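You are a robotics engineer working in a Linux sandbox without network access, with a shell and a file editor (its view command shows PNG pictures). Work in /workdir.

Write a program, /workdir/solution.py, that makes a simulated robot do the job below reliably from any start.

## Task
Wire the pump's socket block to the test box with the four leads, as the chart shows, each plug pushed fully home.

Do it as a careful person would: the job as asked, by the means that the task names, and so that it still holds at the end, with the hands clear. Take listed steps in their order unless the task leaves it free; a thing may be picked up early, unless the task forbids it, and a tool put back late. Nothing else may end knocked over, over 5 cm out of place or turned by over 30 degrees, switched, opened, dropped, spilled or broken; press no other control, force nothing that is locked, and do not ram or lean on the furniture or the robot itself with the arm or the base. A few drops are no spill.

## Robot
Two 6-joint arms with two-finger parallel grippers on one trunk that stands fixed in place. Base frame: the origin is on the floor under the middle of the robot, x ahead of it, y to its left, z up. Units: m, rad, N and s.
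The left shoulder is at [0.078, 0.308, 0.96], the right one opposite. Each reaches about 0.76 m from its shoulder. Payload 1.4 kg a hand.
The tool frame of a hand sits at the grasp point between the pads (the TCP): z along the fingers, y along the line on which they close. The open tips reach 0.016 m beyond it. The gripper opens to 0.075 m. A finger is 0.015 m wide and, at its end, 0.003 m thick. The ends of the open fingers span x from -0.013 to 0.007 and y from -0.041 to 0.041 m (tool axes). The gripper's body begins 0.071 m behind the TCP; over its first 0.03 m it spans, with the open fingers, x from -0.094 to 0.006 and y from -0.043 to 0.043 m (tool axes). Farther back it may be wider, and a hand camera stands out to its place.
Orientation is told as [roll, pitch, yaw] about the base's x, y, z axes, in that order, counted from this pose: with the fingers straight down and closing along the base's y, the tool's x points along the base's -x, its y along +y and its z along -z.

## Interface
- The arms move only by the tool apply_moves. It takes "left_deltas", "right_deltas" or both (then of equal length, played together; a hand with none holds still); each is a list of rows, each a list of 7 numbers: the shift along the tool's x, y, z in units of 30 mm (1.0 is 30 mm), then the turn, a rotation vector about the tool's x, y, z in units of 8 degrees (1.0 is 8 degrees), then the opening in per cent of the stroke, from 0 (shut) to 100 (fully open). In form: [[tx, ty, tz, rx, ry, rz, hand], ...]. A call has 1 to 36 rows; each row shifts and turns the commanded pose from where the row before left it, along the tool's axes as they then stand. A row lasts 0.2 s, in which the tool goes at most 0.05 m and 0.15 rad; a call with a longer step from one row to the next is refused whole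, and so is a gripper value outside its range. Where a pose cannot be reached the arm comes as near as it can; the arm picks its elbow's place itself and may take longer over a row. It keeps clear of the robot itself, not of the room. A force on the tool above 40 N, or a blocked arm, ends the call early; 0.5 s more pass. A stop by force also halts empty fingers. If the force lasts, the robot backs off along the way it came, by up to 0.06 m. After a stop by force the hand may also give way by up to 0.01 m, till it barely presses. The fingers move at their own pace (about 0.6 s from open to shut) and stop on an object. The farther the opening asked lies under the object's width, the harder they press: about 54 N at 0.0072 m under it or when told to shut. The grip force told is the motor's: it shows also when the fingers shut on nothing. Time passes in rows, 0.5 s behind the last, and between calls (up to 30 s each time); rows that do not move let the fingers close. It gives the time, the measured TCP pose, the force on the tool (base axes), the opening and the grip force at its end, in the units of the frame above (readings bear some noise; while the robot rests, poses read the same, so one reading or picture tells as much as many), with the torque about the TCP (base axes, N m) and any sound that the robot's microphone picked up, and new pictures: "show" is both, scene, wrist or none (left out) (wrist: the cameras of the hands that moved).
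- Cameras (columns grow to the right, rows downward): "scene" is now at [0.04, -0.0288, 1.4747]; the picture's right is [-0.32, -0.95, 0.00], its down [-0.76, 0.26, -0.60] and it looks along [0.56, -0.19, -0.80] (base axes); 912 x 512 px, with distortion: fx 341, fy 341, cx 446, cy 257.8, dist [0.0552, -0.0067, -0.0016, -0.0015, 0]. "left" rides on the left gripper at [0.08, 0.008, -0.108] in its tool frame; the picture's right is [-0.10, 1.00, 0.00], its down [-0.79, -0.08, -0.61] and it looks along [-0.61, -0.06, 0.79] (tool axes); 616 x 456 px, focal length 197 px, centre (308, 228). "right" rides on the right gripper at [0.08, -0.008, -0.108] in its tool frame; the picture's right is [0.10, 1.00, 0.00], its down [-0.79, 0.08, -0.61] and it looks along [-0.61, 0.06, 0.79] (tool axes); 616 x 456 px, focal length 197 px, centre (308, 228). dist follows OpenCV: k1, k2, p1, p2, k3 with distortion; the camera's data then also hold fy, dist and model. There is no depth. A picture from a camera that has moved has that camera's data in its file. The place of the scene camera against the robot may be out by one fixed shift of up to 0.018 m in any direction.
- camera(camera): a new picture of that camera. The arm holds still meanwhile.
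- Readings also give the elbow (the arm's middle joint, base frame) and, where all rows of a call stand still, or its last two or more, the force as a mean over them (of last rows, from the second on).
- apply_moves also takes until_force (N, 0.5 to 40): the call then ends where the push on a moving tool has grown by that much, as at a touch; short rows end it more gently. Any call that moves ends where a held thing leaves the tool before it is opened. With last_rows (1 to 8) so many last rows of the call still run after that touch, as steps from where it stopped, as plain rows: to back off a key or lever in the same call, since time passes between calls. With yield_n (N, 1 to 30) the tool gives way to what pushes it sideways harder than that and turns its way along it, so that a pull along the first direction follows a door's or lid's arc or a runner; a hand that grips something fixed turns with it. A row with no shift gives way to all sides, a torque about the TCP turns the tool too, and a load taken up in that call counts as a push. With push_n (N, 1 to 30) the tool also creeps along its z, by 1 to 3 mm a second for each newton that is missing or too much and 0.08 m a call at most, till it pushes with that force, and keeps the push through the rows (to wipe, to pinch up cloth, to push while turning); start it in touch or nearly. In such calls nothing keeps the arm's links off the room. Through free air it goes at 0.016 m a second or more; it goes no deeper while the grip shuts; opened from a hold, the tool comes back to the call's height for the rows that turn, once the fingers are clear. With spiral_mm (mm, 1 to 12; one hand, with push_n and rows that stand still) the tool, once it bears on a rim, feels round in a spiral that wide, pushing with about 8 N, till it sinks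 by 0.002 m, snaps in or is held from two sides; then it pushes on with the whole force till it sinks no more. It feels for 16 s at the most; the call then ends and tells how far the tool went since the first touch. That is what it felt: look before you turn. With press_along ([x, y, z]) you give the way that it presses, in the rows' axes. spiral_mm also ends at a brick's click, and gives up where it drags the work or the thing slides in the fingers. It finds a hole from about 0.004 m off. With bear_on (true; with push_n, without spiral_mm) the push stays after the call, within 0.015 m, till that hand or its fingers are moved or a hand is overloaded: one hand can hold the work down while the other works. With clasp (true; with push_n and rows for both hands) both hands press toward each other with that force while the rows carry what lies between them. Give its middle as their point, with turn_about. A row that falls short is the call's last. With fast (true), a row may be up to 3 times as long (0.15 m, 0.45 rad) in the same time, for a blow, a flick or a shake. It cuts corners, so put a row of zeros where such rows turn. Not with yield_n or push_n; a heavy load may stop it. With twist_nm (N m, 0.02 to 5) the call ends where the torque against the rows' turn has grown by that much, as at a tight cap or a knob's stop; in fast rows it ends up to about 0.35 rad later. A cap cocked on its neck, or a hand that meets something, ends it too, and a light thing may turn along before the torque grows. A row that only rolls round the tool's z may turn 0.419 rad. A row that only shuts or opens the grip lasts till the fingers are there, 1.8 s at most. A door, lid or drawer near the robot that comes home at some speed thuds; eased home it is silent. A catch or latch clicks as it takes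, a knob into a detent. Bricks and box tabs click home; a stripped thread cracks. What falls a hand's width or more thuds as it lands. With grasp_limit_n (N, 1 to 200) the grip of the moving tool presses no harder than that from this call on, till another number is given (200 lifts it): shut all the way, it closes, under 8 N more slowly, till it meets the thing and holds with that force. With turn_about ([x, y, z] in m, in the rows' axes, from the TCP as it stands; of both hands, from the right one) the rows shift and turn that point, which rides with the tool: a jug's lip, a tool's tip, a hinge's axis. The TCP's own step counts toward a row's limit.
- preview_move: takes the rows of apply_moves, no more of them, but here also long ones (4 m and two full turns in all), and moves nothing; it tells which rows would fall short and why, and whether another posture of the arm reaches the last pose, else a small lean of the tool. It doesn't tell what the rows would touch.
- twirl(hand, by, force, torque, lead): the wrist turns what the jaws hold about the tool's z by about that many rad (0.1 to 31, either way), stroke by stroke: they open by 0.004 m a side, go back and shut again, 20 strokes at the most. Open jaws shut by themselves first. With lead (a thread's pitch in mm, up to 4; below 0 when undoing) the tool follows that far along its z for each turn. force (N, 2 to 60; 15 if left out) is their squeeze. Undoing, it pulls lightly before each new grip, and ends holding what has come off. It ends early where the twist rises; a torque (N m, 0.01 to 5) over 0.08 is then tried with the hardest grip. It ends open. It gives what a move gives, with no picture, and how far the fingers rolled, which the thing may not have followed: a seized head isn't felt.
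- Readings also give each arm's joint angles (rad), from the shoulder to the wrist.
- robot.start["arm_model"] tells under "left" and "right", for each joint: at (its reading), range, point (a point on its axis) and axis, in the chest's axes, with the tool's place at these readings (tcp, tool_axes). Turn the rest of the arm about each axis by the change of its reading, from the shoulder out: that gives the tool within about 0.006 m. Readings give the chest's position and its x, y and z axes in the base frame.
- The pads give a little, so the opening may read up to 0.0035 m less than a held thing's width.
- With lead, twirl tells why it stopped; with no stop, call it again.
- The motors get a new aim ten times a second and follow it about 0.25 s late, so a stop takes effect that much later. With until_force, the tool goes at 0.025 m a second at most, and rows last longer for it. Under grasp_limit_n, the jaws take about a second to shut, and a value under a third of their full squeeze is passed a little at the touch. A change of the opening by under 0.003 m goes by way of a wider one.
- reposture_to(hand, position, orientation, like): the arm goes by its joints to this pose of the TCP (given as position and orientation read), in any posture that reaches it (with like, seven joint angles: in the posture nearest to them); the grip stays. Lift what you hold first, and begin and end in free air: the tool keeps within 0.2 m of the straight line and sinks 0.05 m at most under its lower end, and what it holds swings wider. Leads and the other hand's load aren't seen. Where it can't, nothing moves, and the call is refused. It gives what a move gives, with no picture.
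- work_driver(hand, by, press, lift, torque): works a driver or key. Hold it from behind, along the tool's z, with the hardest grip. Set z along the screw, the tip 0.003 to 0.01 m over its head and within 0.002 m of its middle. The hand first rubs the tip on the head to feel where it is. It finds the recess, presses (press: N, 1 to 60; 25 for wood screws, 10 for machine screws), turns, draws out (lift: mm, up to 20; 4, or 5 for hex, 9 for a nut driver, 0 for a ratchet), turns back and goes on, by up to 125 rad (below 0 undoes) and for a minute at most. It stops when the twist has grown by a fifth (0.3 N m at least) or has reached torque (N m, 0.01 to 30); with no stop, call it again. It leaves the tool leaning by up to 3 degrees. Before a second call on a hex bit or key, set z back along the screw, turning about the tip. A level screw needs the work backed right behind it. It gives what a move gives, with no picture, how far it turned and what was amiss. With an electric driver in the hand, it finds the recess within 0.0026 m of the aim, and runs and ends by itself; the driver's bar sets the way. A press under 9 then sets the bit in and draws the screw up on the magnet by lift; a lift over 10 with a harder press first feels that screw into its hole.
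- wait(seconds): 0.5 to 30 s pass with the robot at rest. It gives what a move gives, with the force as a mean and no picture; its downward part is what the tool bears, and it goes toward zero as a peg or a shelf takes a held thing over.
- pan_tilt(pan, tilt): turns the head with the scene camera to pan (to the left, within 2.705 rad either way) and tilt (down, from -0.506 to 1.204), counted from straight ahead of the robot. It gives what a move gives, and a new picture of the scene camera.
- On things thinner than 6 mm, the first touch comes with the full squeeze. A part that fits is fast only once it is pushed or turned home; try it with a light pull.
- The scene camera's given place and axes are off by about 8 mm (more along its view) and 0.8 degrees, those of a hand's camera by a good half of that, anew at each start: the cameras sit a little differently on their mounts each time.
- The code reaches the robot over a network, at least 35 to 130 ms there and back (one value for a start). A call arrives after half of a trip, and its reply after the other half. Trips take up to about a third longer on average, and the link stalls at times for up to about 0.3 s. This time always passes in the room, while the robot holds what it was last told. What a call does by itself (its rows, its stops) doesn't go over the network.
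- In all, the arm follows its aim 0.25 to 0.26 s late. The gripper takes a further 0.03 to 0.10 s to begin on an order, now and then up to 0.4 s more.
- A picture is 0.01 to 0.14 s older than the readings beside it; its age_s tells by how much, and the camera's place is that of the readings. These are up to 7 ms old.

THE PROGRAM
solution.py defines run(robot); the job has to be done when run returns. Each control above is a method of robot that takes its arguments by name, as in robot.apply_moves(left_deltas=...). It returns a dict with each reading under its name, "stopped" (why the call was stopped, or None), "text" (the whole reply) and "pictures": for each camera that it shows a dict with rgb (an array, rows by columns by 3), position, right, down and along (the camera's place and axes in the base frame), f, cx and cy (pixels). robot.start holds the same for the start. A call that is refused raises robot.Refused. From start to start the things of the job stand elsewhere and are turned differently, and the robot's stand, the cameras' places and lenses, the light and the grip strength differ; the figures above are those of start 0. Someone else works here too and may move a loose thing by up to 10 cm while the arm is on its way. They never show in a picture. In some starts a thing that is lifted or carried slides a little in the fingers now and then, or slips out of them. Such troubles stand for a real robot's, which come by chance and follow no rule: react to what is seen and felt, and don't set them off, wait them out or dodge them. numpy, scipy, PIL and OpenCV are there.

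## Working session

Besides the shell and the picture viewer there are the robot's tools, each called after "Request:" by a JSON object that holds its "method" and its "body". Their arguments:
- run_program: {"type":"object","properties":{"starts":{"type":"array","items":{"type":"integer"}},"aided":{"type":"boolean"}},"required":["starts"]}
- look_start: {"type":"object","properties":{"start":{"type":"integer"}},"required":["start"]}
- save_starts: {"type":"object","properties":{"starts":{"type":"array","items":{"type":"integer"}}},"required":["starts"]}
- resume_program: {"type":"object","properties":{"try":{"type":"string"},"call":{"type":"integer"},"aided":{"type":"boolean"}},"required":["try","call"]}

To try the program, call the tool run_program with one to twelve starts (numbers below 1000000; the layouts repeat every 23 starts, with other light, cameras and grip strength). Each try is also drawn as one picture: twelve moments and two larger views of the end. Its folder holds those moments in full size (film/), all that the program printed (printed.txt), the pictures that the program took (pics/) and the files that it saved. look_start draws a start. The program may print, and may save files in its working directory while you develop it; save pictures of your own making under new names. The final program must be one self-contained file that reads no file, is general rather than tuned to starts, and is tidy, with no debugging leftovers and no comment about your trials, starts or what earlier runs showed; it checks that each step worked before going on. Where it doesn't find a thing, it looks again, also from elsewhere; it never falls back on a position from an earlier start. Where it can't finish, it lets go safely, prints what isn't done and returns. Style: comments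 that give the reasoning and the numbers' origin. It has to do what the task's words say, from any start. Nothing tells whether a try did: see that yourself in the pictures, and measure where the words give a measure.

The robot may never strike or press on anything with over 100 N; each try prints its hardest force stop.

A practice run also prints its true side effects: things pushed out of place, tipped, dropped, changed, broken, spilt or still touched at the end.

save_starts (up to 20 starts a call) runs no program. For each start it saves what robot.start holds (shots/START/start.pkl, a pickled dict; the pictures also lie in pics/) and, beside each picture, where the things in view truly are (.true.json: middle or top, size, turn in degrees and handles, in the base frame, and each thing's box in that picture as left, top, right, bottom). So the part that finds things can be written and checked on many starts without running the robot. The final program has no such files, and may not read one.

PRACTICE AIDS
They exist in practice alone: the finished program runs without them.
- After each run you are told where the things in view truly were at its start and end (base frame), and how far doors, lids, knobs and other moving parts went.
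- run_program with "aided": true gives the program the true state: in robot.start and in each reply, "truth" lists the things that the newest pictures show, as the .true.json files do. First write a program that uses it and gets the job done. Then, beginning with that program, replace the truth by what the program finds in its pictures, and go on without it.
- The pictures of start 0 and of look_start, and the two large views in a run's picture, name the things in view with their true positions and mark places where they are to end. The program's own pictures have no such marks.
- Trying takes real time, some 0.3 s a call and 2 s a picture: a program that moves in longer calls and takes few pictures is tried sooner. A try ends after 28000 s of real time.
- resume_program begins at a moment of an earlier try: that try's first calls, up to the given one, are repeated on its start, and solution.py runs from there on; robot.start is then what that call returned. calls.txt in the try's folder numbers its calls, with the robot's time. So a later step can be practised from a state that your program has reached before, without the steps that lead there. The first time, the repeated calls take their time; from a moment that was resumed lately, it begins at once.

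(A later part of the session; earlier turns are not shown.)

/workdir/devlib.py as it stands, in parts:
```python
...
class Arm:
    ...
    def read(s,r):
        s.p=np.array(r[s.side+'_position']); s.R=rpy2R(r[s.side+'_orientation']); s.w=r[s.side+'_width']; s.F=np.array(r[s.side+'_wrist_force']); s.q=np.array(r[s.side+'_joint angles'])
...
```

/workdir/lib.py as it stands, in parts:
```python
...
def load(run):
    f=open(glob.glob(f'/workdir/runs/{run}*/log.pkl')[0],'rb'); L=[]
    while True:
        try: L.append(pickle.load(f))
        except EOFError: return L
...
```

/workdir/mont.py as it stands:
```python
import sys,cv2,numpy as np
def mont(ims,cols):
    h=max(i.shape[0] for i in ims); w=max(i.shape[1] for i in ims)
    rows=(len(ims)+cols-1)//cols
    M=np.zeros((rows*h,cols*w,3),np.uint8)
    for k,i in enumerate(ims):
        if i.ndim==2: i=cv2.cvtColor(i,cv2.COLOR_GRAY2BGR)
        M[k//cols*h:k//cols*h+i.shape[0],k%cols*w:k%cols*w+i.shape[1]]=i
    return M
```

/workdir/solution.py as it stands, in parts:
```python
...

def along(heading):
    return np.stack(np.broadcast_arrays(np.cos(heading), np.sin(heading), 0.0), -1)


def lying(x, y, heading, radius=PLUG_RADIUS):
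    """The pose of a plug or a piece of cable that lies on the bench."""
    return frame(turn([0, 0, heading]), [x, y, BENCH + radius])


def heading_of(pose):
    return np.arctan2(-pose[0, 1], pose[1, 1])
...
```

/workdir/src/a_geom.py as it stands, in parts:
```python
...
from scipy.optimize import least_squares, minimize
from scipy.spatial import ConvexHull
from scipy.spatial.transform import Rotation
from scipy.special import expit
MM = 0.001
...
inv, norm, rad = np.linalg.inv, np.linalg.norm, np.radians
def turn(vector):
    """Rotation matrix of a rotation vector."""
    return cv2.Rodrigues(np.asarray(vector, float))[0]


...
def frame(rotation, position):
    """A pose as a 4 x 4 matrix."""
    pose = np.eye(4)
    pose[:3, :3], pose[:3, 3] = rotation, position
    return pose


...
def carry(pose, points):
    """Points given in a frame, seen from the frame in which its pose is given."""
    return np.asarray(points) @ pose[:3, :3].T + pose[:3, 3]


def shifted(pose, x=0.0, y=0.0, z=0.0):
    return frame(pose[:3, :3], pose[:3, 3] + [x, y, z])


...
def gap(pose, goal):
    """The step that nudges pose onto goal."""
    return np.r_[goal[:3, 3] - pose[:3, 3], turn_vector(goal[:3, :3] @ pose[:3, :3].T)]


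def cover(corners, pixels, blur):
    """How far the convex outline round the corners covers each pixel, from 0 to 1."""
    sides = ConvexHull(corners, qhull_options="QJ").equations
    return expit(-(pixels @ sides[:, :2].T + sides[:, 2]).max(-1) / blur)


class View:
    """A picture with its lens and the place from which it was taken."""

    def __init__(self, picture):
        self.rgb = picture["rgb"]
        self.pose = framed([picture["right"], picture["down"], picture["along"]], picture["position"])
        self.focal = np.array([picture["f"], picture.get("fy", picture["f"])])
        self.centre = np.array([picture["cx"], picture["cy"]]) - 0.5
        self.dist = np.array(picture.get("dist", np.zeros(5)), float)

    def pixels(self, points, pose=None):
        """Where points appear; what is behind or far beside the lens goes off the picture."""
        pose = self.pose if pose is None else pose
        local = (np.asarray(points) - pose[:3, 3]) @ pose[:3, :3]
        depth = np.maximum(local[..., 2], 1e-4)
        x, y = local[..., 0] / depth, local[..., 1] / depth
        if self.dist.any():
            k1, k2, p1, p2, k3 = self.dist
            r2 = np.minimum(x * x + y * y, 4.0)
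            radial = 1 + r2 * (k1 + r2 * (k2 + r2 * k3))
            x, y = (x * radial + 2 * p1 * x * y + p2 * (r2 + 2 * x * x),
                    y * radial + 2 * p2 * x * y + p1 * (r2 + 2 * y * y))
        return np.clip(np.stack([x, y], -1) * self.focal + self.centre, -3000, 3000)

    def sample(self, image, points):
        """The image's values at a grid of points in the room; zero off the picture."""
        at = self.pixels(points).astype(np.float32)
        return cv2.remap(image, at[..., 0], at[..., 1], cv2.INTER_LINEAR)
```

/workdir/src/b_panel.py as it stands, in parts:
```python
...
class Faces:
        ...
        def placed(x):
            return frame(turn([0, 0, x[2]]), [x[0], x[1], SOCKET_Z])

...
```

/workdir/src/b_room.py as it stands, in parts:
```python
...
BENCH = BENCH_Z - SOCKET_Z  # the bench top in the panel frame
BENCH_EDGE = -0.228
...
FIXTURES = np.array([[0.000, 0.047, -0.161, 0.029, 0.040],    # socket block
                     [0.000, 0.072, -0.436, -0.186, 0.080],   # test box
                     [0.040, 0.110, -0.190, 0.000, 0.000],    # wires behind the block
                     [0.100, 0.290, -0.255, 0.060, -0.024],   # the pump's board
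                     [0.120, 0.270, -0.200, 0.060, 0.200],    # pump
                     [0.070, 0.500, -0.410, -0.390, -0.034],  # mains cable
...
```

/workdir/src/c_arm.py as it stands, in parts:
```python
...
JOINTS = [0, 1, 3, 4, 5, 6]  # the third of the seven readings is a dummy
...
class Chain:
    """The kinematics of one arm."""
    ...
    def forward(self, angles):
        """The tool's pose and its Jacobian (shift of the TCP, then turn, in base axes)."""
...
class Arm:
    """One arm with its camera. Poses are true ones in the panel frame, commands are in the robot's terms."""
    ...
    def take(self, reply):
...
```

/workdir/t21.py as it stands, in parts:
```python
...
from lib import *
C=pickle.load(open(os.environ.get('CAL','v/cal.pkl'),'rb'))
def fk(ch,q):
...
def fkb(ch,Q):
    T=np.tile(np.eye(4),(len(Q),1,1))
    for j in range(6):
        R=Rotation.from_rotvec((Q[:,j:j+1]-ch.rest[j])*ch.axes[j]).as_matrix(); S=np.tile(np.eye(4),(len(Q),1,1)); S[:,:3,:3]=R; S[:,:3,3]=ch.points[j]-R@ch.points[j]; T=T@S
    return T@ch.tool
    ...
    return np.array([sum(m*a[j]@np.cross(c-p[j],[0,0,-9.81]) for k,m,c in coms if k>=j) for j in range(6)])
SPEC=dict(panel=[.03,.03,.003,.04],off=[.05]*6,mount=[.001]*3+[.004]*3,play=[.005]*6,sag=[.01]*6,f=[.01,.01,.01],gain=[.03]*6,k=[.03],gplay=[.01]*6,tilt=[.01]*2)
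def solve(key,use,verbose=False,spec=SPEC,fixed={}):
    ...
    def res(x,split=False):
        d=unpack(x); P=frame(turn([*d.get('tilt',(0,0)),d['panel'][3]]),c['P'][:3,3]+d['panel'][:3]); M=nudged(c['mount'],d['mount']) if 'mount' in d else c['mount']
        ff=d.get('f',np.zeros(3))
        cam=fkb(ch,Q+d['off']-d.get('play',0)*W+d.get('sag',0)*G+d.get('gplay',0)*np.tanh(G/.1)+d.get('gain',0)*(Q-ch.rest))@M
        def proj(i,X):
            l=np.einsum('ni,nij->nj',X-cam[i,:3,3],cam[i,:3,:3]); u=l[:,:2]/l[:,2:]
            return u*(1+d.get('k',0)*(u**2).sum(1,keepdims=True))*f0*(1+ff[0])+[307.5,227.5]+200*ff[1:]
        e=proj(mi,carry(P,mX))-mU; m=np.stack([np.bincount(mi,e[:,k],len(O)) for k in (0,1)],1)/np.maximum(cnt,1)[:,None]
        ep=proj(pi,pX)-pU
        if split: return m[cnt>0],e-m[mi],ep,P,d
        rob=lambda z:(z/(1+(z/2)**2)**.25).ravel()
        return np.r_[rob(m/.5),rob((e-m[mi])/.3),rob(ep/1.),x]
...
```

```bash
cd /workdir; cat > /tmp/p.py <<'E'
s=open('src/a_geom.py').read()
old=s[s.index('def cover('):s.index('class View')]
new='''def cover(corners, pixels, blur):
    """How far the convex outline round the corners covers each pixel, from 0 to 1."""
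    outline = corners[cv2.convexHull(corners.astype(np.float32), returnPoints=False)[:, 0]]
    outward = (np.roll(outline, -1, 0) - outline)[:, ::-1] * [1, -1]
    outward /= norm(outward, axis=1, keepdims=True) + 1e-9
    return expit(-(outward @ pixels.T - (outward * outline).sum(1, keepdims=True)).max(0) / blur)


'''
s=s.replace(old,new).replace("from scipy.spatial import ConvexHull\n","")
open('src/a_geom.py','w').write(s)
E
python3 /tmp/p.py; cat > src/c_leads.py <<'E'


# ---------------------------------------------------------------- seeing the leads
# Each colour in the plane of (red - green, blue - green), after dividing by the bench's own colour:
# its direction and tolerance (deg), and its strength in a pixel that is half lead and half bench.
TINTS = {"red": (2, 16, 0.75), "yellow": (-36, 22, 0.55), "blue": (96, 35, 0.45), "green": (-144, 40, 0.24)}
# A plug along its own x, from the barrel's middle: barrel, sleeve, first bit of cable (from, to, radius).
PLUG_PARTS = np.array([[-18, 18, 7], [-28, -18, 3.75], [-36, -28, 2.4]]) * MM
PLUG_RADIUS, PLUG_TIP, CABLE_RADIUS = 0.007, 0.034, 0.0024
RING = np.array([[0, np.cos(a), np.sin(a)] for a in np.arange(12) * np.pi / 6])
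PLUG_RINGS = np.array([np.r_[RING * radius + [back, 0, 0], RING * radius + [front, 0, 0]] for back, front, radius in PLUG_PARTS])
CELL, MAP_REACH = 0.0015, 0.42


def lying(x, y, heading, radius=PLUG_RADIUS):
    """The pose of a plug or a piece of cable that lies on the bench."""
    return frame(turn([0, 0, heading]), [x, y, BENCH + radius])


def plug_cover(view, pose, pixels, blur):
    return np.max([cover(part, pixels, blur) for part in view.pixels(carry(pose, PLUG_RINGS))], axis=0)


def plug_stencils():
    """For every 15 degrees of heading, a kernel that favours a barrel with a cable behind and nothing around."""
    rows, columns = (np.indices((71, 71)) - 35) * CELL / MM
    for heading in rad(np.arange(0, 360, 15)):
        x = rows * np.cos(heading) + columns * np.sin(heading)
        y = np.abs(columns * np.cos(heading) - rows * np.sin(heading))
        zones = [(1.0, (np.abs(x) < 17) & (y > 3) & (y < 6.5)), (0.3, (x > -40) & (x < -22) & (y < 2.5)),
                 (-0.4, (np.abs(x) < 20) & (y > 12) & (y < 16)), (-0.5, (x > 30) & (x < 44) & (y < 6))]
        yield heading, sum(weight * zone / zone.sum() for weight, zone in zones).astype(np.float32)


STENCILS = list(plug_stencils())


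class Sight:
    """What a picture shows of the leads: for each colour an image from 0 to 1, and the same as a map of the bench."""

    def __init__(self, view, boxes):
        self.view = view
        rgb = cv2.GaussianBlur(view.rgb.astype(np.float32), (0, 0), 0.6)
        red, green, blue = rgb.transpose(2, 0, 1)
        bench = np.median(rgb[(green > 1.25 * red) & (green > 1.1 * blue) & (green > 45)], axis=0).astype(np.float32)
        red, green, blue = (rgb / bench).transpose(2, 0, 1)
        chroma = (red - green + 1j * (blue - green)) / ((red + green + blue) / 3 + 0.15)
        self.images = {}
        for colour, (direction, tolerance, half) in TINTS.items():
            astray = np.angle(chroma * np.exp(-1j * rad(direction))) / rad(tolerance)
            strength = np.clip(0.5 + (np.abs(chroma) / half - 1) / 1.3, 0, 1)
            self.images[colour] = (strength * np.clip(1.5 * (1 - astray ** 2), 0, 1)).astype(np.float32)
        # The dark faces mirror the bench in the green lead's tint, but are far dimmer.
        self.images["green"] *= np.clip((green - 0.35) / 0.2, 0, 1)
        self.bench = np.clip(2 - np.abs(chroma) / 0.14, 0, 1) * np.clip((green - 0.3) / 0.2, 0, 1)

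        eye = view.pose[:3, 3]
        self.corner = np.array([BENCH_EDGE, eye[1] - MAP_REACH])
        rows, columns = np.indices((round(0.58 / CELL), round(2 * MAP_REACH / CELL)))
        grid = np.dstack([self.corner[0] + rows * CELL, self.corner[1] + columns * CELL, np.full(rows.shape, BENCH + 0.005)])
        at = view.pixels(grid).astype(np.float32)
        self.known = np.uint8((norm(grid - eye, axis=2) < 0.5) & (np.abs(at - view.centre) < view.centre).all(2))
        for box in boxes[boxes[:, 4] > BENCH + 0.015]:
            foot = np.array([[x, y] for x in box[:2] for y in box[2:4]])
            shade = eye[:2] + (foot - eye[:2]) * (eye[2] - BENCH - 0.005) / max(eye[2] - box[4], 0.003)
            self.blank(self.known, np.r_[foot, shade])
        self.maps = {colour: cv2.remap(image, at[..., 0], at[..., 1], cv2.INTER_LINEAR) * self.known
                     for colour, image in self.images.items()}

    def blank(self, chart, points):
        """Clears a map within the outline round some points."""
        cells = (points[:, :2] - self.corner)[:, ::-1] / CELL
        cv2.fillConvexPoly(chart, cv2.convexHull(cells.round().astype(np.int32)), 0)

    def at(self, chart, points):
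        """A map's values at a two-dimensional array of points."""
        cells = ((points[..., :2] - self.corner) / CELL).astype(np.float32)
        return cv2.remap(chart, cells[..., 1], cells[..., 0], cv2.INTER_LINEAR)

    def fit(self, colour, placed, spread):
        """Fits a plug's outline to the picture. placed(x) is its pose, spread that of x round zero.

        Returns x and how well outline and colour agree, from 0 to 1. What is neither this colour
        nor the bench may hide the plug, and counts for little.
        """
        x, image = np.zeros(len(spread)), self.images[colour]
        for blur, margin in ((1.2, 7), (0.5, 3)):
            near = np.zeros(image.shape, np.uint8)
            for part in self.view.pixels(carry(placed(x), PLUG_RINGS)):
                cv2.fillConvexPoly(near, cv2.convexHull(part.round().astype(np.int32)), 1)
            rows, columns = np.nonzero(cv2.dilate(near, np.ones((2 * margin + 1,) * 2)))
            if not 60 < len(rows) < 20000:
                return x, 0.0
            pixels, seen = np.c_[columns, rows].astype(float), image[rows, columns]
            weight = np.clip(seen + self.bench[rows, columns], 0.3, 1)

            def misfit(x):
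                return np.r_[weight * (plug_cover(self.view, placed(x * spread), pixels, blur) - seen), 0.5 * x]

            x = least_squares(misfit, x / spread + 1e-3, max_nfev=7, xtol=2e-3).x * spread
        model = plug_cover(self.view, placed(x), pixels, blur)
        return x, weight @ np.minimum(model, seen) / (weight @ np.maximum(model, seen))

    def plugs(self, colour):
        """The plugs of a colour that lie on the bench, as (agreement, pose), the clearest first."""
        scores = np.array([cv2.filter2D(self.maps[colour], -1, stencil) for _, stencil in STENCILS])
        best, found = scores.max(0), []
        for _ in range(4):
            row, column = np.unravel_index(np.argmax(best), best.shape)
            if best[row, column] < 0.45:
                break
            first = np.r_[self.corner + CELL * np.array([row, column]), STENCILS[scores[:, row, column].argmax()][0]]
            step, agreement = self.fit(colour, lambda x: lying(*(first + x)), np.array([0.005, 0.005, 0.3]))
            pose = lying(*(first + step))
            if all(norm(pose[:3, 3] - other[:3, 3]) > 0.011 for _, other in found):
                found.append((agreement, pose))
            self.blank(best, carry(pose, [[x, y, 0] for x in (-0.05, 0.03) for y in (-0.009, 0.009)]))
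            cv2.circle(best, (int(column), int(row)), 5, 0, -1)
        return sorted(found, key=lambda item: -item[0])

    def trace(self, colour, plug):
        """Poses every 10 mm along the cable from a plug's sleeve on, each with its x toward that plug."""
        point, heading, line = carry(plug, [-0.028, 0, 0]), heading_of(plug) + np.pi, []
        turns = rad(np.arange(-45, 46, 3))
        for _ in range(38):
            rays = point + np.linspace(0.004, 0.022, 7)[:, None, None] * along(heading + turns)
            strength = self.at(self.maps[colour], rays).mean(0) * (1 - 0.25 * turns ** 2)
            if strength.max() < 0.18:
                break
            weights = np.maximum(strength - 0.85 * strength.max(), 0)
            heading += turns @ weights / weights.sum()
            point = point + 0.01 * along(heading)
            line.append(lying(*point[:2], heading + np.pi, CABLE_RADIUS))
        return line
E
cat >> src/a_geom.py <<'E'
E
python3 - <<'E'
s=open('/workdir/src/a_geom.py').read()
s=s.replace('def cover(','''def along(heading):
    return np.stack(np.broadcast_arrays(np.cos(heading), np.sin(heading), 0.0), -1)


def heading_of(pose):
    """Where a plug or a hand points on the bench, from the way its y axis lies."""
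    return np.arctan2(-pose[0, 1], pose[1, 1])


def cover(''')
open('/workdir/src/a_geom.py','w').write(s)
E
sed -i '1s/^/import os; os.environ["OMP_NUM_THREADS"]="1"; os.environ["OPENBLAS_NUM_THREADS"]="1"\n/' lib.py
cat > t20.py <<'E'
from lib import *
C=pickle.load(open('v/cal.pkl','rb')); T0=time.time(); N=0
for key,c in C.items():
    ch=Chain.__new__(Chain); ch.__dict__=c['chain']; n=0; out=''
    for o in c['obs']:
        v=View.__new__(View); v.__dict__=dict(c['view']); v.rgb=o['rgb']; v.pose=c['base']@ch.forward(o['q']+c['offsets'])[0]@c['mount']
        o['plugs']=[]
        if key==('016_start4','right'): continue
        S=Sight(v,FIXTURES); N+=1
        for col in (('green','blue') if key[1]=='left' else ('red','yellow')):
            tr=[(np.array(t['centre'])-.008*along(rad(t['yaw']+90)),rad(t['yaw']+90)) for t in o['truth'] if t['name']==col+' plug']
            for a,p in S.plugs(col):
                d=[norm(carry(c['base'],t[0])[:2]-p[:2,3]) for t in tr]
                good=len(d) and min(d)<.03 and np.cos(tr[np.argmin(d)][1]-heading_of(p))>.95
                px=v.pixels(p[:3,3]); dist=norm(p[:3,3]-v.pose[:3,3])
                out+=f' {col[0] if good else col[0].upper()+"!"}{a*100:.0f}'
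                if good and a>.7 and dist<.35 and (np.abs(px-v.centre)<v.centre-30).all(): o['plugs'].append((tr[np.argmin(d)][0],px,a,col)); n+=1
    print(key,n,out)
print((time.time()-T0)/N)
pickle.dump(C,open('v/cal2.pkl','wb'))
E
time python3 t20.py
```

```text
('016_start2', 'left') 30  G!50 G!34 G!33 G!32 B!28 B!21 B!21 G!42 G!32 G!29 G!29 B!24 g69 G!46 G!44 B!22 g83 g63 G!40 b82 b80 B!35 g71 g69 b76 b72 g75 g70 G!32 b77 B!26 B!24 g81 g62 G!32 B!69 g80 g74 G!37 b78 b70 B!31 B!29 g87 g83 G!39 G!38 b85 b85 B!32 B!32 g87 g81 G!43 G!41 b86 b86 B!33 B!32 g81 g80 G!42 G!40 b86 b85 B!31 g86 g82 G!40 G!39 b85 B!72 B!63 B!58 G!82 G!73 G!69 G!53 b84 b83 B!65 B!60 b88 b88 B!69 g84 G!42 G!36 b88 B!77 B!45 B!33 g85 g82 G!42 G!28 b83 B!78 B!76 B!69 g84 g68 G!38 G!34 b84 b83 B!70 B!64 g87 g73 G!40 G!39 b83 B!68 B!59 g87 g75 G!41 G!33 b84 B!71 B!61 b86 b84 b65 B!28 g81 g68 G!37 G!33 b83 B!67 g57 g52 B!75 B!70 B!66 g68 g57 G!52 B!36 G!64 G!28 G!23 B!70 B!67 B!52 g81 g80 g62 G!41 b81 b81 b71 B!32 g74 g66 B!23 g59 G!50 G!35 G!29 G!29 G!27 b75 B!71 B!29 B!23 G!46 G!34 G!33 G!25 B!27 B!25 G!27 G!22 B!20 B!18 B!18 B!17 G!27 G!26 G!12 G!24 G!21 G!20 G!18 G!32 G!31 G!30 G!24
('016_start2', 'right') 2  r87 r80 R!42 R!29 Y!35 Y!34 Y!30 Y!30 R!33 R!27 R!26 R!26 Y!39 Y!32 Y!30 Y!21 r88 R!73 R!27 Y!60 Y!37 Y!34 Y!28 r91 r72 R!33 R!32 y86 y84 y71 r68 R!32 R!31 R!29 y83 y82 Y!41 Y!33 r87 r86 R!37 R!31 Y!37 Y!34 Y!29 Y!29 r88 r88 r73 R!32 y84 Y!37 Y!33 Y!32 r87 r86 y72 Y!35 Y!34 Y!30 r87 r87 y76 y75 Y!34 Y!29 y89 y87 y76 y69 r92 r92 R!75 R!72 y88 y83 y71 Y!43 r93 r93 r66 R!33 y89 y88 y77 r92 r63 R!46 R!33 y88 y87 y71 y70 r75 R!36 R!36 R!32 Y!38 Y!38 Y!36 Y!30 R!34 R!32 R!32 R!31 Y!42 Y!36 Y!35 R!35 R!27 R!24 R!23 Y!39 Y!39 Y!37 R!44 R!38 R!29 R!27 Y!42 Y!41 Y!38 Y!26 R!33 R!30 Y!50 Y!41 Y!36 Y!32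 r72 R!29 R!29 R!29 Y!36 Y!34 Y!34 Y!28 R!44 R!37 R!34 R!29 Y!40 Y!35 Y!30 r92 r89 Y!41 Y!40 Y!38 Y!32 r89 r88 R!34 R!34 y87 y85 Y!44 Y!36 r90 r89 R!36 R!33 y89 y89 Y!40 Y!37 r86 r86 R!33 y86 y85 Y!43 r87 r86 R!39 R!32 y86 y86 Y!42 r88 r87 R!33 y87 y84 Y!43 r87 r86 R!33 y87 y86 Y!43 r87 r87 R!34 y86 y86 Y!42
('016_start4', 'left') 28  G!38 G!37 G!34 G!32 B!26 B!19 g83 g75 G!38 G!34 b80 b79 b67 b66 g86 g81 G!40 G!38 b68 B!33 B!31 g72 G!32 G!27 g62 G!53 G!47 G!33 g60 g55 G!47 B!20 g58 G!45 G!24 B!23 B!20 B!19 g59 G!49 G!29 g67 G!38 G!31 B!67 B!18 G!53 G!45 G!42 G!31 B!72 B!71 B!52 G!54 G!40 G!31 G!28 B!68 B!67 B!46 B!26 g50 G!38 G!38 B!66 B!60 B!56 B!42 g68 g65 G!61 G!36 b78 b74 B!40 g81 g77 G!39 G!36 b83 b81 b69 b67 g86 g84 G!40 G!34 b84 b84 b63 B!33 g88 g84 G!32 G!32 b83 b81 b63 g84 g83 G!40 G!35 b80 b79 b66 b64 G!59 G!55 G!36 G!32 b75 b72 G!42 G!30 G!29 G!24 B!63 B!59 B!52 B!49 g75 g71 G!39 G!36 b82 b80 b70 g52 G!32 G!28 G!27 g80 g67 G!36 G!35 g74 g67 G!35 G!29 b79 b78 b65 g76 g63 G!34 G!29 b80 b78 b67 b65 g76 g68 G!34 G!30 b78 b78 b66 g77 g69 G!34 G!29 b79 b79 b66 g77 g68 G!35 G!30 b83 b82 g72 g71 G!33 G!29 b81 b78 b69 g77 g68 G!34 G!28 b78 b77 g76 g71 G!34 G!30 b78 b77 b64 g74 g70 G!33 G!30 b77 b59 b50 g70 g66 G!35 G!29 b78 b58 B!44 g73 g68 G!34 G!28 b76 b55 b50
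('016_start4', 'right') 0 
('016_start8', 'left') 24  G!39 G!38 G!33 G!32 b80 b79 G!53 G!32 G!27 G!27 b79 b78 g51 G!31 G!27 G!26 b80 b80 G!26 G!24 B!70 B!55 G!26 G!24 G!24 B!62 g50 G!26 G!26 G!24 G!19 G!18 G!14 G!19 G!17 G!16 G!15 g32 G!19 G!18 G!16 B!30 B!27 B!21 B!19 g54 G!34 G!34 G!31 b77 b76 B!24 g45 G!41 G!38 G!37 b82 b80 g77 g69 G!38 G!33 b82 b81 B!30 g48 G!29 G!28 b80 b80 G!39 G!39 G!23 G!20 B!73 B!72 B!48 g75 g72 G!41 b82 b76 B!32 B!30 g79 g74 G!34 G!34 b83 b82 g74 g60 G!39 G!36 b81 b79 g65 G!36 G!35 G!34 b78 b78 B!27 G!48 G!45 G!39 G!31 B!65 B!64 B!63 B!56 g79 g56 G!38 b87 b86 B!32 B!32 g80 g73 G!59 G!35 b83 b83 B!64 B!57 g83 g79 G!35 b87 b86 B!57 B!51 g80 G!73 b85 b85 B!63 B!55 g81 G!62 G!51 B!63 B!59 B!59 B!70 B!70 B!60 B!67 B!66 B!55 G!77 G!37 B!66 B!62 B!58 g82 G!75 G!60 B!73 B!71 B!70 B!64 g88 g83 B!69 B!68 B!65 B!54 B!60 B!55 g85 g83 G!35 b87 b87 B!62 B!35 g83 b87 b87 B!63 B!58
('016_start8', 'right') 10  R!28 R!27 R!23 Y!31 Y!31 Y!27 R!65 y78 y69 Y!48 Y!30 r82 r78 R!22 R!21 Y!74 Y!44 Y!29 Y!27 R!30 R!28 R!26 y75 Y!28 Y!27 Y!24 R!25 R!24 R!24 R!20 y73 y61 Y!31 Y!24 r66 R!29 R!28 R!27 y90 y75 y69 Y!35 r70 R!29 R!29 R!27 y86 y74 Y!35 Y!34 R!25 R!25 R!23 y81 y72 Y!31 Y!31 Y!27 Y!27 Y!26 Y!26 R!30 R!29 R!27 R!24 Y!52 Y!32 Y!32 Y!29 R!30 R!30 R!29 R!25 y80 Y!32 Y!28 r80 r79 R!30 R!30 y86 y86 Y!33 r87 r83 R!60 y90 y88 Y!47 Y!39 r78 r73 R!37 R!35 y90 y89 Y!62 r90 R!32 R!31 r93 r92 y86 Y!85 r92 r92 R!38 R!36 r91 r88 r67 r67 y90 Y!88 Y!78 r88 r87 r73 r69 y89 y88 Y!62 r90 r89 r71 y91 y90 y64 Y!39 r91 r91 r76 r71 y90 y90 Y!61 r90 r89 r67 R!34 y90 y89 Y!59 r83 R!33 R!33 R!29 y90 y88 y71 Y!35 R!24 R!24 y86 y83 R!63 R!25 R!25 y87 y85 y70 R!26 y76 y62 Y!31 Y!28 R!31 R!29 R!27 R!25 Y!46 Y!36 Y!30 Y!30 R!29 Y!27 Y!26 Y!23 Y!23 Y!35 Y!32 Y!22 Y!15 R!30 R!28 R!25 Y!33 Y!31 Y!24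 Y!23 R!32 R!27 R!25 Y!35 Y!33 Y!24 Y!24
1.5645146315438407
real	4m35.591s
user	4m31.529s
sys	0m1.243s
```

```bash
cd /workdir; CAL=v/cal2.pkl python3 t21.py play,plugs play,sag,plugs play,sag,f,plugs
```

```text
['panel', 'off', 'mount', 'play', 'plugs']
start2 l cost 587 rms mean [1.35 1.26] shape 0.35 plug [2.03 2.53] P [488.99 135.23 786.71] 3.5
     off[-2.4 -6.  18.2  4.4  1.4 33.3] mount[ -5.2  -1.3  -1.6 -12.8  -3.1   1.6] play[ 2.2  2.4  2.4  0.7  0.3 -0.5]
start2 r cost 509 rms mean [1.05 1.99] shape 0.36 plug [0.52 5.35] P [476.68 130.71 784.41] 19.5
     off[  32.2    1.5   16.    16.9   50.9 -101.6] mount[-1.9  0.8 -3.3 10.9  0.1 -2.1] play[ 4.1  2.4  0.  -1.2 -0.1  0.8]
start4 l cost 769 rms mean [2.71 1.83] shape 0.40 plug [1.35 2.08] P [483.96  81.43 788.47] 12.1
     off[ 3.   5.1 -1.2 43.2 12.6 18.3] mount[-6.8 -1.8 -1.7 -5.2  5.8  2.2] play[ 2.7  1.   0.7  0.9  1.2 -1.4]
start8 l cost 773 rms mean [1.78 1.75] shape 0.45 plug [5.87 4.28] P [491.98 132.81 782.43] -14.7
     off[ 25.8  -0.2  14.  -53.6  52.9   3.8] mount[ 0.3  0.3 -6.9  5.6 20.2 -0.7] play[ 2.6 -0.1  0.9 -0.   1.9  1.1]
start8 r cost 1106 rms mean [1.88 5.3 ] shape 1.14 plug [ 5.63 19.72] P [462.61 127.18 784.13] 13.7
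     off[  3.6   4.4  12.1  95.7  24.4 -10. ] mount[-1.6 -0.  -1.   3.8  4.9  0.1] play[ 2.6 -1.6  1.1  0.9 -0.1 -0.7]
['panel', 'off', 'mount', 'play', 'sag', 'plugs']
start2 l cost 419 rms mean [1.07 0.51] shape 0.29 plug [1.53 1.74] P [488.08 136.07 788.39] 8.0
     off[ -2.6 -30.    8.1   4.    2.2  35.4] mount[ -4.8  -1.3   0.5 -13.4  -0.2   1.8] play[ 1.9  0.4  0.  -0.6 -0.1  0.3] sag[  0.    1.3   2.7  13.3   8.3 -11.9]
start2 r cost 448 rms mean [0.9  1.58] shape 0.34 plug [0.54 7.04] P [476.52 130.18 786.52] 20.9
     off[  34.9  -24.8   19.8   21.5   57.1 -101.9] mount[-1.7 -0.1 -2.5  5.7  0.3 -0.3] play[ 4.2  2.1 -0.2 -1.   0.1  1.6] sag[ 0.   2.6 -1.3  8.7 -3.2 12.2]
start4 l cost 546 rms mean [2.04 1.55] shape 0.34 plug [1.15 1.3 ] P [483.64  81.89 790.88] 9.2
     off[  3.1 -20.8  -0.   38.3  13.8  15.1] mount[-4.2 -2.  -0.6 -9.1  5.9  3.1] play[ 2.8  1.1  0.6 -0.3  0.6 -0.2] sag[ 0.   1.6 -0.1 15.3  7.4 -5. ]
start8 l cost 552 rms mean [1.5  1.08] shape 0.32 plug [6.16 3.55] P [493.03 134.17 781.93] -12.1
     off[ 26.9 -22.4   0.8 -54.   54.3   5.3] mount[-0.1  0.6 -3.5  4.3 21.2 -1.3] play[ 2.9 -1.2 -0.2  0.4  1.8  0.2] sag[ 0.   1.5  3.4  8.  16.5  1.9]
start8 r cost 966 rms mean [1.74 4.22] shape 0.93 plug [ 7.11 20.97] P [464.93 122.96 790.01] 3.0
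     off[ -0.5 -29.6  20.7 107.4  29.2  -3.9] mount[-1.7 -0.8 -2.3 -0.1  2.3  1.6] play[ 2.4  1.5  1.5  0.5  0.6 -1.9] sag[ 0.   2.8 -1.2  3.9 -1.6 34.5]
['panel', 'off', 'mount', 'play', 'sag', 'f', 'plugs']
start2 l cost 403 rms mean [1.18 0.53] shape 0.28 plug [1.44 1.67] P [488.5  135.68 787.92] 8.4
     off[ -2.2 -25.9   4.9   5.2   1.4  33.8] mount[ -4.   -0.3  -0.6 -13.1  -1.6  -0.2] play[ 2.   0.2 -0.3 -1.  -0.1  0.3] sag[ 0.   1.2  2.7 12.6  8.1 -7.6] f[7.3 4.1 2.3]
start2 r cost 410 rms mean [0.93 1.51] shape 0.32 plug [0.34 5.92] P [478.74 131.24 785.18] 21.5
     off[  33.6  -17.8   15.1   20.2   53.9 -106.1] mount[-0.4 -1.1 -2.8  7.3  0.8  1.6] play[ 3.8  2.  -0.6 -1.6 -0.4  1.5] sag[ 0.   2.3 -1.4  9.1 -0.6  6.5] f[11.1 -6.5 -4.5]
start4 l cost 534 rms mean [2.16 1.5 ] shape 0.32 plug [1.22 1.2 ] P [484.23  82.91 790.61] 10.8
     off[  1.8 -21.2   2.7  36.4  12.4  13. ] mount[ -3.9  -0.8  -1.  -10.9   4.7   0.8] play[ 2.8  1.   0.6 -0.5  0.5 -0.2] sag[ 0.   1.6 -0.2 14.7  5.2 -3. ] f[4.8 8.6 1.1]
start8 l cost 544 rms mean [1.5  1.05] shape 0.31 plug [6.21 3.5 ] P [493.18 133.78 781.74] -12.5
     off[ 26.6 -21.4   2.3 -54.5  52.9   3.7] mount[ 0.8  0.9 -4.   3.6 22.4 -1.6] play[ 2.9 -1.   0.1  0.3  1.7  0.1] sag[ 0.   1.4  3.   8.6 19.1 -1.6] f[ 5.3  1.6 -2. ]
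start8 r cost 929 rms mean [1.84 3.96] shape 0.87 plug [ 6.98 21.54] P [466.25 124.13 789.25] 1.4
     off[ -2.4 -26.7  18.6 103.5  25.7  -2.1] mount[ 0.2  1.  -3.4  1.6  4.3 -2. ] play[ 2.9  1.7  2.   1.6  0.6 -2.5] sag[ 0.   2.7 -0.5  2.6  6.1 26.7] f[11.1  4.6 -5.6]
```

```bash
cd /workdir; python3 - <<'E'
s=open('t21.py').read()
s=s.replace("tilt=[.01]*2)","tilt=[.01]*2,base=[.02]*3,brot=[.02]*2,tool=[.02]*3,trot=[.03]*3)")
s=s.replace("-ch.rest))@M\n","-ch.rest))@frame(turn(d.get('trot',np.zeros(3))),d.get('tool',np.zeros(3)))@M\n        cam=frame(turn([*d.get('brot',(0,0)),0]),d.get('base',np.zeros(3))+[0,0,.9])@shifted(np.eye(4),z=-.9)@cam\n")
open('t21.py','w').write(s)
E
CAL=v/cal2.pkl python3 t21.py play,sag,plugs,base play,sag,plugs,tool play,sag,plugs,tool,base,brot,trot
```

```text
['panel', 'off', 'mount', 'play', 'sag', 'plugs', 'base']
start2 l cost 403 rms mean [0.86 0.49] shape 0.29 plug [1.41 1.81] P [489.9  136.23 787.29] 3.2
     off[  2.8 -31.7  12.6   1.    2.9  35.7] mount[ -3.9  -1.    0.1 -12.7   1.3   1.1] play[ 1.9  0.4 -0.  -0.7 -0.1  0.3] sag[  0.    1.5   2.7  12.2  11.7 -12.2] base[4.4 1.4 0.2]
start2 r cost 434 rms mean [0.92 1.58] shape 0.34 plug [0.3  0.82] P [502.01 130.44 785.55] 0.5
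     off[  14.5  -24.3   19.3   20.    57.2 -101.9] mount[-1.5 -0.1 -2.4  5.6  0.9 -0.3] play[ 4.2  2.  -0.2 -1.   0.   1.7] sag[ 0.   2.6 -1.1  8.5 -1.3 11. ] base[17.   8.9 -0.4]
start4 l cost 525 rms mean [1.85 1.48] shape 0.33 plug [0.95 1.04] P [488.69  82.62 788.4 ] 21.8
     off[ -9.1 -14.   -0.2  33.4  12.4  16.6] mount[-3.1 -1.8 -0.4 -9.   6.1  2.9] play[ 3.   0.9  0.6 -0.1  0.6  0.1] sag[ 0.   1.3  0.9 12.6  8.8 -5.5] base[ 4.  -5.1  1.3]
start8 l cost 424 rms mean [1.11 0.88] shape 0.31 plug [1.97 2.21] P [484.32 135.91 787.59] -14.5
     off[ 27.2 -16.7  -3.9 -54.   48.7   4.1] mount[-1.6 -0.1 -2.5 -0.8 18.7 -0. ] play[ 3.  -0.8  0.   0.6  1.5  0.6] sag[ 0.   1.4  2.8  8.8 14.3 -4.2] base[-12.1   4.4   5.4]
start8 r cost 695 rms mean [1.85 4.04] shape 0.87 plug [0.75 1.55] P [504.3  133.66 789.87] -17.4
     off[-18.5 -26.3  23.5  99.3  31.9  -2.5] mount[-0.3 -1.3 -1.2 -1.3  5.2  2.6] play[ 2.2  1.7  1.8  1.2  0.8 -2.1] sag[ 0.   3.  -0.9  6.4  4.3 26.7] base[32.  19.   3.7]
['panel', 'off', 'mount', 'play', 'sag', 'plugs', 'tool']
start2 l cost 405 rms mean [1.02 0.51] shape 0.29 plug [1.51 1.78] P [488.34 136.07 788.27] 8.1
     off[ -2.5 -30.6   9.4   3.4   2.   33.5] mount[ -0.   -0.    0.  -13.5   0.1  -0.2] play[ 2.   0.5  0.1 -0.7 -0.   0.3] sag[  0.    1.4   2.6  13.4   8.6 -13.5] tool[-5.2 -1.7  0.7]
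start2 r cost 442 rms mean [0.96 1.49] shape 0.34 plug [0.6  6.69] P [475.89 130.12 787.49] 21.0
     off[  34.3  -26.4   20.4   21.5   56.  -102.3] mount[-0.   0.  -0.   6.4  0.2 -0.7] play[ 4.1  2.  -0.2 -1.   0.1  1.6] sag[-0.   2.5 -1.   7.  -3.9 12.4] tool[-2.  -0.  -3.4]
start4 l cost 534 rms mean [2.04 1.54] shape 0.34 plug [1.15 1.25] P [484.04  81.95 790.76] 10.0
     off[  2.3 -19.3  -1.8  38.4  13.8  12. ] mount[-0.  -0.  -0.  -8.8  6.2 -0.1] play[ 2.8  1.1  0.6 -0.3  0.8 -0.1] sag[ 0.   1.6  0.3 14.5  6.7 -5.3] tool[-4.6 -2.7 -0.7]
start8 l cost 544 rms mean [1.56 1.09] shape 0.32 plug [5.88 3.46] P [492.56 134.49 782.44] -12.1
     off[ 26.5 -21.7   0.2 -54.   54.4   6.3] mount[-0.   0.  -0.   4.6 21.2 -0. ] play[ 3.  -1.1 -0.1  0.4  1.9  0.2] sag[ 0.   1.4  3.7  6.6 15.   2.1] tool[-0.2  1.  -4.3]
start8 r cost 961 rms mean [1.7  4.36] shape 0.95 plug [ 7.11 20.37] P [464.62 122.85 790.74] 3.7
     off[ -0.3 -30.9  21.6 108.3  29.3  -2.6] mount[-0.  -0.  -0.  -0.2  2.1 -0. ] play[ 2.4  1.5  1.5  0.4  0.7 -1.9] sag[ 0.   2.8 -1.2  3.1 -2.9 35.4] tool[-2.3 -1.1 -2.9]
['panel', 'off', 'mount', 'play', 'sag', 'plugs', 'tool', 'base', 'brot', 'trot']
start2 l cost 377 rms mean [0.72 0.46] shape 0.29 plug [1.43 1.86] P [489.81 136.36 786.77] 4.2
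     off[  2.2 -28.   13.1  -1.1   2.5  25.4] mount[-0.  -0.   0.  -0.2  0.1 -0.2] play[ 2.2  0.6  0.1 -0.9  0.4  0.5] sag[ -0.    1.6   2.6  12.9  16.  -20.2] base[ 3.4  1.4 -2.4] brot[-2.  -9.1] tool[-3.8 -0.   0.6] trot[-13.6   3.8  -9.1]
start2 r cost 234 rms mean [0.64 0.54] shape 0.25 plug [0.16 0.34] P [493.49 132.55 784.72] -2.5
     off[ 12.6   9.6   4.6   7.8  50.3 -69.6] mount[-0.  -0.  -0.   0.   0.1 -0.4] play[ 3.7  0.7 -0.1 -0.9 -0.4  0.3] sag[ 0.   0.6  2.1  3.8 16.2 -1.5] base[  3.9   9.9 -11.2] brot[ -9.9 -34.4] tool[-1.4 -0.8 -1.9] trot[  2.2   5.6 -25. ]
start4 l cost 416 rms mean [1.49 1.47] shape 0.30 plug [0.78 1.11] P [489.73  84.36 787.51] 20.1
     off[ -3.9  52.1 -21.8  24.3  11.9  11.6] mount[-0.  -0.   0.  -0.2  0.1 -0.1] play[3.2 0.6 0.6 0.1 1.1 0.6] sag[  0.   -0.1   3.1  10.9  16.6 -17.5] base[ 4.1 -0.5  3.1] brot[-23.4 -38.1] tool[-2.3 -1.   0.3] trot[-10.4   8.7  -4.1]
start8 l cost 403 rms mean [1.11 0.89] shape 0.31 plug [1.93 2.12] P [484.12 135.98 787.06] -15.3
     off[ 27.8 -15.7  -2.9 -55.2  49.    3.4] mount[ 0.  -0.  -0.   0.   0.4 -0. ] play[ 3.  -0.5  0.2  0.4  1.5  0.6] sag[ 0.   1.3  2.8  8.6 15.2 -7.2] base[-12.5   4.6   2.8] brot[ 0.8 -5. ] tool[ 0.2 -0.  -1.3] trot[ 0.2 20.1 -1.2]
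start8 r cost 640 rms mean [1.75 4.1 ] shape 0.90 plug [0.83 1.71] P [502.2  133.72 786.76] -18.3
     off[-18.5 -14.7  21.3  93.4  28.7   1.7] mount[-0.  -0.  -0.  -0.   0.2  0. ] play[ 1.8  2.1  1.8  1.   1.3 -1. ] sag[-0.   2.2 -0.1  5.1  8.1 11.4] base[27.2 18.7 -7.2] brot[ -5.3 -21.9] tool[-0.5 -1.9 -0.1] trot[-2.6 10.3  0.8]
```

```bash
cd /workdir; python3 - <<'E'
from lib import *
np.set_printoptions(precision=1)
for run in ('016_start2','016_start8'):
    L=load(run); start=L[0][2]
    class R: pass
    R.start=start
    for side in ('left','right'):
        A=Arm(R,side); print(run,side,start['arm_model'][side]['point'][0],start['arm_model'][side]['axis'][0],start['arm_model'][side]['point'][1]); E=[]
        for n,kw,r in L[1:]:
            if n=='apply_moves' and side+'_deltas' in kw:
                A.command=None; A.take(r); q=np.array(r[side+'_joint angles'])[JOINTS]
                E.append(gap(A.chain.forward(q)[0],A.reading)*1000)
        print(np.mean(E,0),np.std(E,0),np.abs(E).max(0))
E
```

```text
016_start2 left [0.06, 0.3, -0.0409] [0.0, 0.0, -1.0] [0.08, 0.3, 0.0]
[-0.2 -0.  -0.1  0.3 -0.2  0.2] [0.3 0.2 0.3 0.8 1.  0.8] [0.6 0.6 0.8 2.  2.2 1.9]
016_start2 right [0.06, -0.3, -0.0409] [0.0, 0.0, 1.0] [0.0748, -0.3135, 0.0]
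[ 0.1 -0.  -0.1  0.  -0.4  0.3] [0.3 0.3 0.3 1.  1.2 1. ] [0.6 0.8 0.8 3.1 2.9 2. ]
016_start8 left [0.06, 0.3, -0.0409] [0.0, 0.0, -1.0] [0.08, 0.2998, 0.0]
[-0.1  0.4 -0.   0.1 -0.   0.9] [0.3 0.3 0.4 0.7 1.  1.1] [0.6 1.2 1.1 1.8 2.4 2.6]
016_start8 right [0.06, -0.3, -0.0409] [0.0, 0.0, 1.0] [0.0749, -0.3134, 0.0]
[ 0.1  0.3  0.  -0.1  0.1  0.4] [0.3 0.3 0.3 0.8 1.1 0.9] [0.8 0.7 0.9 1.9 2.5 2. ]
```

```bash
cd /workdir; python3 - <<'E'
s=open('t21.py').read()
s=s.replace("trot=[.03]*3)","trot=[.03]*3,poff=[.05]*5,psag=[.01]*5)")
old=s[s.index("        cam=fkb("):s.index("        cam=frame(turn([*d.get('brot'")]
new='''        Qt=Q-d.get('play',0)*W+d.get('gplay',0)*np.tanh(G/.1)+d.get('gain',0)*(Q-ch.rest); T=fkb(ch,Qt+d['off']+d.get('sag',0)*G)
        if 'poff' in d: T[:,:3,3]=fkb(ch,Qt+np.r_[d['poff'],0]+(np.r_[d['psag'],0] if 'psag' in d else d.get('sag',0))*G)[:,:3,3]
        cam=T@frame(turn(d.get('trot',np.zeros(3))),d.get('tool',np.zeros(3)))@M
'''
s=s.replace(old,new)
s=s.replace("C=pickle.load(open(os.environ.get('CAL','v/cal.pkl'),'rb'))","C=pickle.load(open(os.environ.get('CAL','v/cal2.pkl'),'rb'))\nC['016_start8','right']['obs']=[o for o in C['016_start8','right']['obs'] if abs(o['q'][1]-1.12)>.01 or abs(o['q'][2]-.67)>.015]\nfor c in C.values():\n    for o in c['obs']:\n        if o['marks'] is not None and len(o['marks'][0])<10: o['marks']=None")
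open('t21.py','w').write(s)
E
python3 t21.py play,sag,plugs,base play,sag,plugs,poff play,sag,plugs,poff,base  play,sag,plugs,poff,psag,tool
```

```text
['panel', 'off', 'mount', 'play', 'sag', 'plugs', 'base']
start2 l cost 386 rms mean [0.73 0.47] shape 0.29 plug [1.41 1.85] P [489.72 135.97 787.35] 2.8
     off[  3.5 -28.8  11.1   0.3   3.2  35.7] mount[ -3.9  -0.8   0.4 -12.4   1.5   0.8] play[ 1.9  0.3 -0.  -0.7 -0.   0.4] sag[  0.    1.4   2.7  12.7  12.4 -12.3] base[4.  1.7 1.1]
start2 r cost 434 rms mean [0.92 1.58] shape 0.34 plug [0.3  0.82] P [502.01 130.44 785.55] 0.5
     off[  14.5  -24.3   19.3   20.    57.2 -101.9] mount[-1.5 -0.1 -2.4  5.6  0.9 -0.3] play[ 4.2  2.  -0.2 -1.   0.   1.7] sag[-0.   2.6 -1.1  8.5 -1.3 11. ] base[17.   8.9 -0.4]
start4 l cost 288 rms mean [1.19 0.59] shape 0.28 plug [1.29 1.21] P [488.82  80.57 787.35] 23.4
     off[ -9.1  10.7 -16.8  27.5  12.8  14.9] mount[-3.8 -0.8  1.1 -8.3  7.4  0.7] play[ 3.   0.4  0.1 -0.7  0.2  0.5] sag[  0.    0.3   2.7  10.4   8.1 -13.2] base[ 1.8 -5.5  5.4]
start8 l cost 383 rms mean [1.   0.73] shape 0.31 plug [1.97 2.21] P [484.07 135.1  787.89] -13.2
     off[ 26.2 -13.4  -6.  -55.3  48.7   3.7] mount[-1.6 -0.1 -2.1 -1.1 19.  -0.1] play[ 3.  -0.7 -0.   0.4  1.4  0.6] sag[-0.   1.3  2.8  9.5 15.  -7.5] base[-13.1   3.8   6.4]
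start8 r cost 308 rms mean [1.09 1.37] shape 0.31 plug [0.89 1.19] P [501.5  133.12 789.67] -10.2
     off[-18.3 -37.2  23.5  89.4  25.8  -9.1] mount[-1.5 -1.4 -1.3  2.1  9.1  2.8] play[ 2.5  0.9  0.6  1.8 -0.5 -1.9] sag[ 0.   3.1  1.4 10.  16.  13.8] base[32.7 17.2  3.7]
['panel', 'off', 'mount', 'play', 'sag', 'plugs', 'poff']
start2 l cost 390 rms mean [0.85 0.54] shape 0.27 plug [1.54 2.06] P [487.47 136.21 788.02] 10.6
     off[-6.6 -4.9 -4.9 -4.9  5.2 33.4] mount[-5.5 -1.7  0.8 -8.6  0.9  1.2] play[ 2.   0.3  0.4  0.  -0.1  0.3] sag[ 0.   1.2  2.7 11.5 11.3 -6.8] poff[ -2.4 -28.7   9.9   4.5  -4.2]
start2 r cost 447 rms mean [0.87 1.54] shape 0.34 plug [0.54 5.37] P [476.67 131.1  787.61] 22.1
     off[  37.9    5.9    5.9    5.9   55.1 -103.9] mount[-1.2 -3.1 -2.4  8.7 -2.1  3.7] play[ 4.2  2.1 -0.4 -1.3  0.3  1.6] sag[-0.   2.6 -1.4  7.  -6.3 20.2] poff[ 34.6 -33.9  27.3  11.4  56.8]
start4 l cost 296 rms mean [1.3  0.87] shape 0.27 plug [1.47 1.23] P [485.9   80.45 788.53] 13.2
     off[ 1.5  5.5  5.5  5.5 17.4 13.6] mount[-3.7 -0.8  1.6 -6.3  7.   0.3] play[ 2.7  0.5 -0.6 -1.9 -0.4  0.4] sag[ 0.   1.1  1.4 13.6  6.6 -8.1] poff[  2.  -13.8  -5.8  20.4  11.8]
start8 l cost 456 rms mean [1.39 1.36] shape 0.28 plug [5.61 3.34] P [490.12 137.93 783.53] -3.6
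     off[ 10.5 -24.5 -24.5 -24.5  52.2  -4.7] mount[-1.9  1.5 -4.4  6.4 23.8 -2.2] play[ 3.1 -1.3 -0.1  0.   1.   0.5] sag[-0.   1.4  2.2  8.1 24.  -2.8] poff[ 26.2 -29.6  15.3 -47.2  50.8]
start8 r cost 500 rms mean [1.49 2.24] shape 0.31 plug [ 6.92 13.18] P [460.32 130.02 793.92] 29.2
     off[24.8 34.1 34.1 34.1 23.9 -5.4] mount[-4.  -2.9  0.6  5.3 -1.5  4. ] play[ 2.   1.4  2.6  4.6  1.4 -1.4] sag[-0.   2.4 -2.2  4.3 -4.8 29.7] poff[-10.5 -45.6  27.1 100.3 -31.1]
['panel', 'off', 'mount', 'play', 'sag', 'plugs', 'poff', 'base']
start2 l cost 376 rms mean [0.74 0.49] shape 0.28 plug [1.48 2.15] P [489.39 136.62 787.19] 6.0
     off[-2.1 -4.6 -4.6 -4.6  5.8 33.5] mount[-4.7 -1.5  0.3 -7.6  2.7  1.1] play[ 2.2  0.2  0.4 -0.1  0.1  0.5] sag[ 0.   1.2  2.8 10.2 15.5 -7.3] base[4.4 1.7 1.2] poff[  4.3 -26.3  12.2   3.7   1.5]
start2 r cost 436 rms mean [0.88 1.5 ] shape 0.34 plug [0.26 0.78] P [502.42 131.72 785.48] -1.6
     off[  14.2    5.5    5.5    5.5   55.2 -103.9] mount[-1.2 -3.2 -2.4  8.6 -1.1  3.8] play[ 4.2  2.1 -0.4 -1.2  0.3  1.6] sag[ 0.   2.7 -1.2  7.2 -4.  17.9] base[15.8 10.8 -1.3] poff[ 10.8 -30.9  24.9  12.6  56.6]
start4 l cost 281 rms mean [1.25 0.58] shape 0.27 plug [1.25 1.14] P [488.38  80.6  787.85] 20.9
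     off[-7.7  6.8  6.8  6.8 16.  13.3] mount[-3.5 -0.4  1.6 -4.8  8.7 -0.2] play[ 3.   0.5  0.2 -0.9  0.   0.7] sag[ 0.   0.6  2.4 11.1 11.6 -9.7] base[ 2.7 -4.   4.5] poff[-5.2 -0.7 -8.5 21.2  8.6]
start8 l cost 348 rms mean [0.99 0.79] shape 0.28 plug [1.9  2.15] P [481.41 137.   787.64] -16.7
     off[ 25.  -24.3 -24.3 -24.3  50.3  -2.8] mount[-2.9  0.9 -2.   3.6 20.9 -1.6] play[ 3.4 -0.8 -0.1  0.5  0.9  0.9] sag[ 0.   1.3  2.2  8.2 19.2 -6.8] base[-12.6   8.5   4.5] poff[ 36.  -23.7   7.3 -59.3  41.6]
start8 r cost 288 rms mean [1.27 1.41] shape 0.28 plug [1.63 1.28] P [502.53 135.92 790.15] -8.8
     off[-13.8  27.1  27.1  27.1  26.7  -5.1] mount[-2.7 -2.  -0.7  3.2  6.5  2.7] play[ 2.2  1.7  1.8  3.   0.3 -1.8] sag[-0.   3.3  0.2 10.6  7.2 19.9] base[31.  20.4  1.6] poff[-30.7 -38.8  19.4  99.1   3.2]
['panel', 'off', 'mount', 'play', 'sag', 'plugs', 'poff', 'psag', 'tool']
start2 l cost 350 rms mean [0.82 0.59] shape 0.26 plug [1.57 1.88] P [487.46 136.87 788.34] 12.8
     off[-8.7  1.6  1.6  1.6  4.5 31.8] mount[-0.  -0.   0.  -7.9 -0.5 -0.2] play[ 2.   0.2  0.5 -0.5  0.2  0.3] sag[ 0.   0.3  0.4 12.9 14.3 -2.9] tool[-6.5 -1.6  0.6] poff[ -2.5 -35.    8.9   7.2  -5. ] psag[-0.   1.9  3.  11.6 -1.9]
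start2 r cost 427 rms mean [1.04 1.44] shape 0.33 plug [0.65 5.47] P [474.37 130.46 790.08] 23.7
     off[  36.4    7.7    7.7    7.7   55.  -102.3] mount[-0.  -0.  -0.   7.5 -2.6 -0.6] play[ 3.7  2.2 -0.4 -0.9 -0.1  1.3] sag[ 0.   1.8 -0.8  2.  -6.8 21. ] tool[-1.1 -4.4 -3.8] poff[ 35.7 -50.4  32.6  13.3  57.9] psag[ 0.   4.  -1.6  6.8 -8.3]
start4 l cost 259 rms mean [1.25 0.98] shape 0.25 plug [1.25 1.34] P [485.05  80.2  789.12] 15.0
     off[ 3.8 11.1 11.1 11.1 17.8 17.7] mount[-0.  -0.  -0.  -6.3  5.8 -0.1] play[ 2.6  0.4 -0.9 -2.5 -0.5  0.3] sag[ 0.   1.2 -2.1 19.   9.4 -9. ] tool[-4.9 -1.2 -0.2] poff[  1.6 -13.8  -7.7  20.    6.3] psag[  0.    1.2   3.1  -1.2 -21.5]
start8 l cost 412 rms mean [1.42 0.96] shape 0.28 plug [5.28 2.93] P [489.53 138.59 784.78] -2.7
     off[ 10.1 -16.1 -16.1 -16.1  52.8  -1.4] mount[-0.   0.  -0.   8.2 23.3  0. ] play[ 3.1 -0.4  0.4 -0.4  1.3  0.6] sag[ 0.   1.  -1.4  6.9 23.1  2.6] tool[-3.   1.9 -7.1] poff[ 26.3 -34.    8.8 -51.   56.2] psag[ 0.   2.   4.7 -3.7 -7.2]
start8 r cost 467 rms mean [1.72 2.45] shape 0.30 plug [6.7  9.82] P [460.11 130.64 796.96] 32.6
     off[27.5 27.5 27.5 27.5 25.4 -1.5] mount[-0.  -0.  -0.   3.3 -0.5  0. ] play[ 2.1  1.1  2.5  4.1  1.  -1.4] sag[ 0.   2.4  1.9  5.6  0.3 28.5] tool[-7.3 -4.7 -1.4] poff[-11.8 -38.6  31.2 115.7 -43.2] psag[ -0.    2.1  -4.5  -7.3 -32.1]
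```

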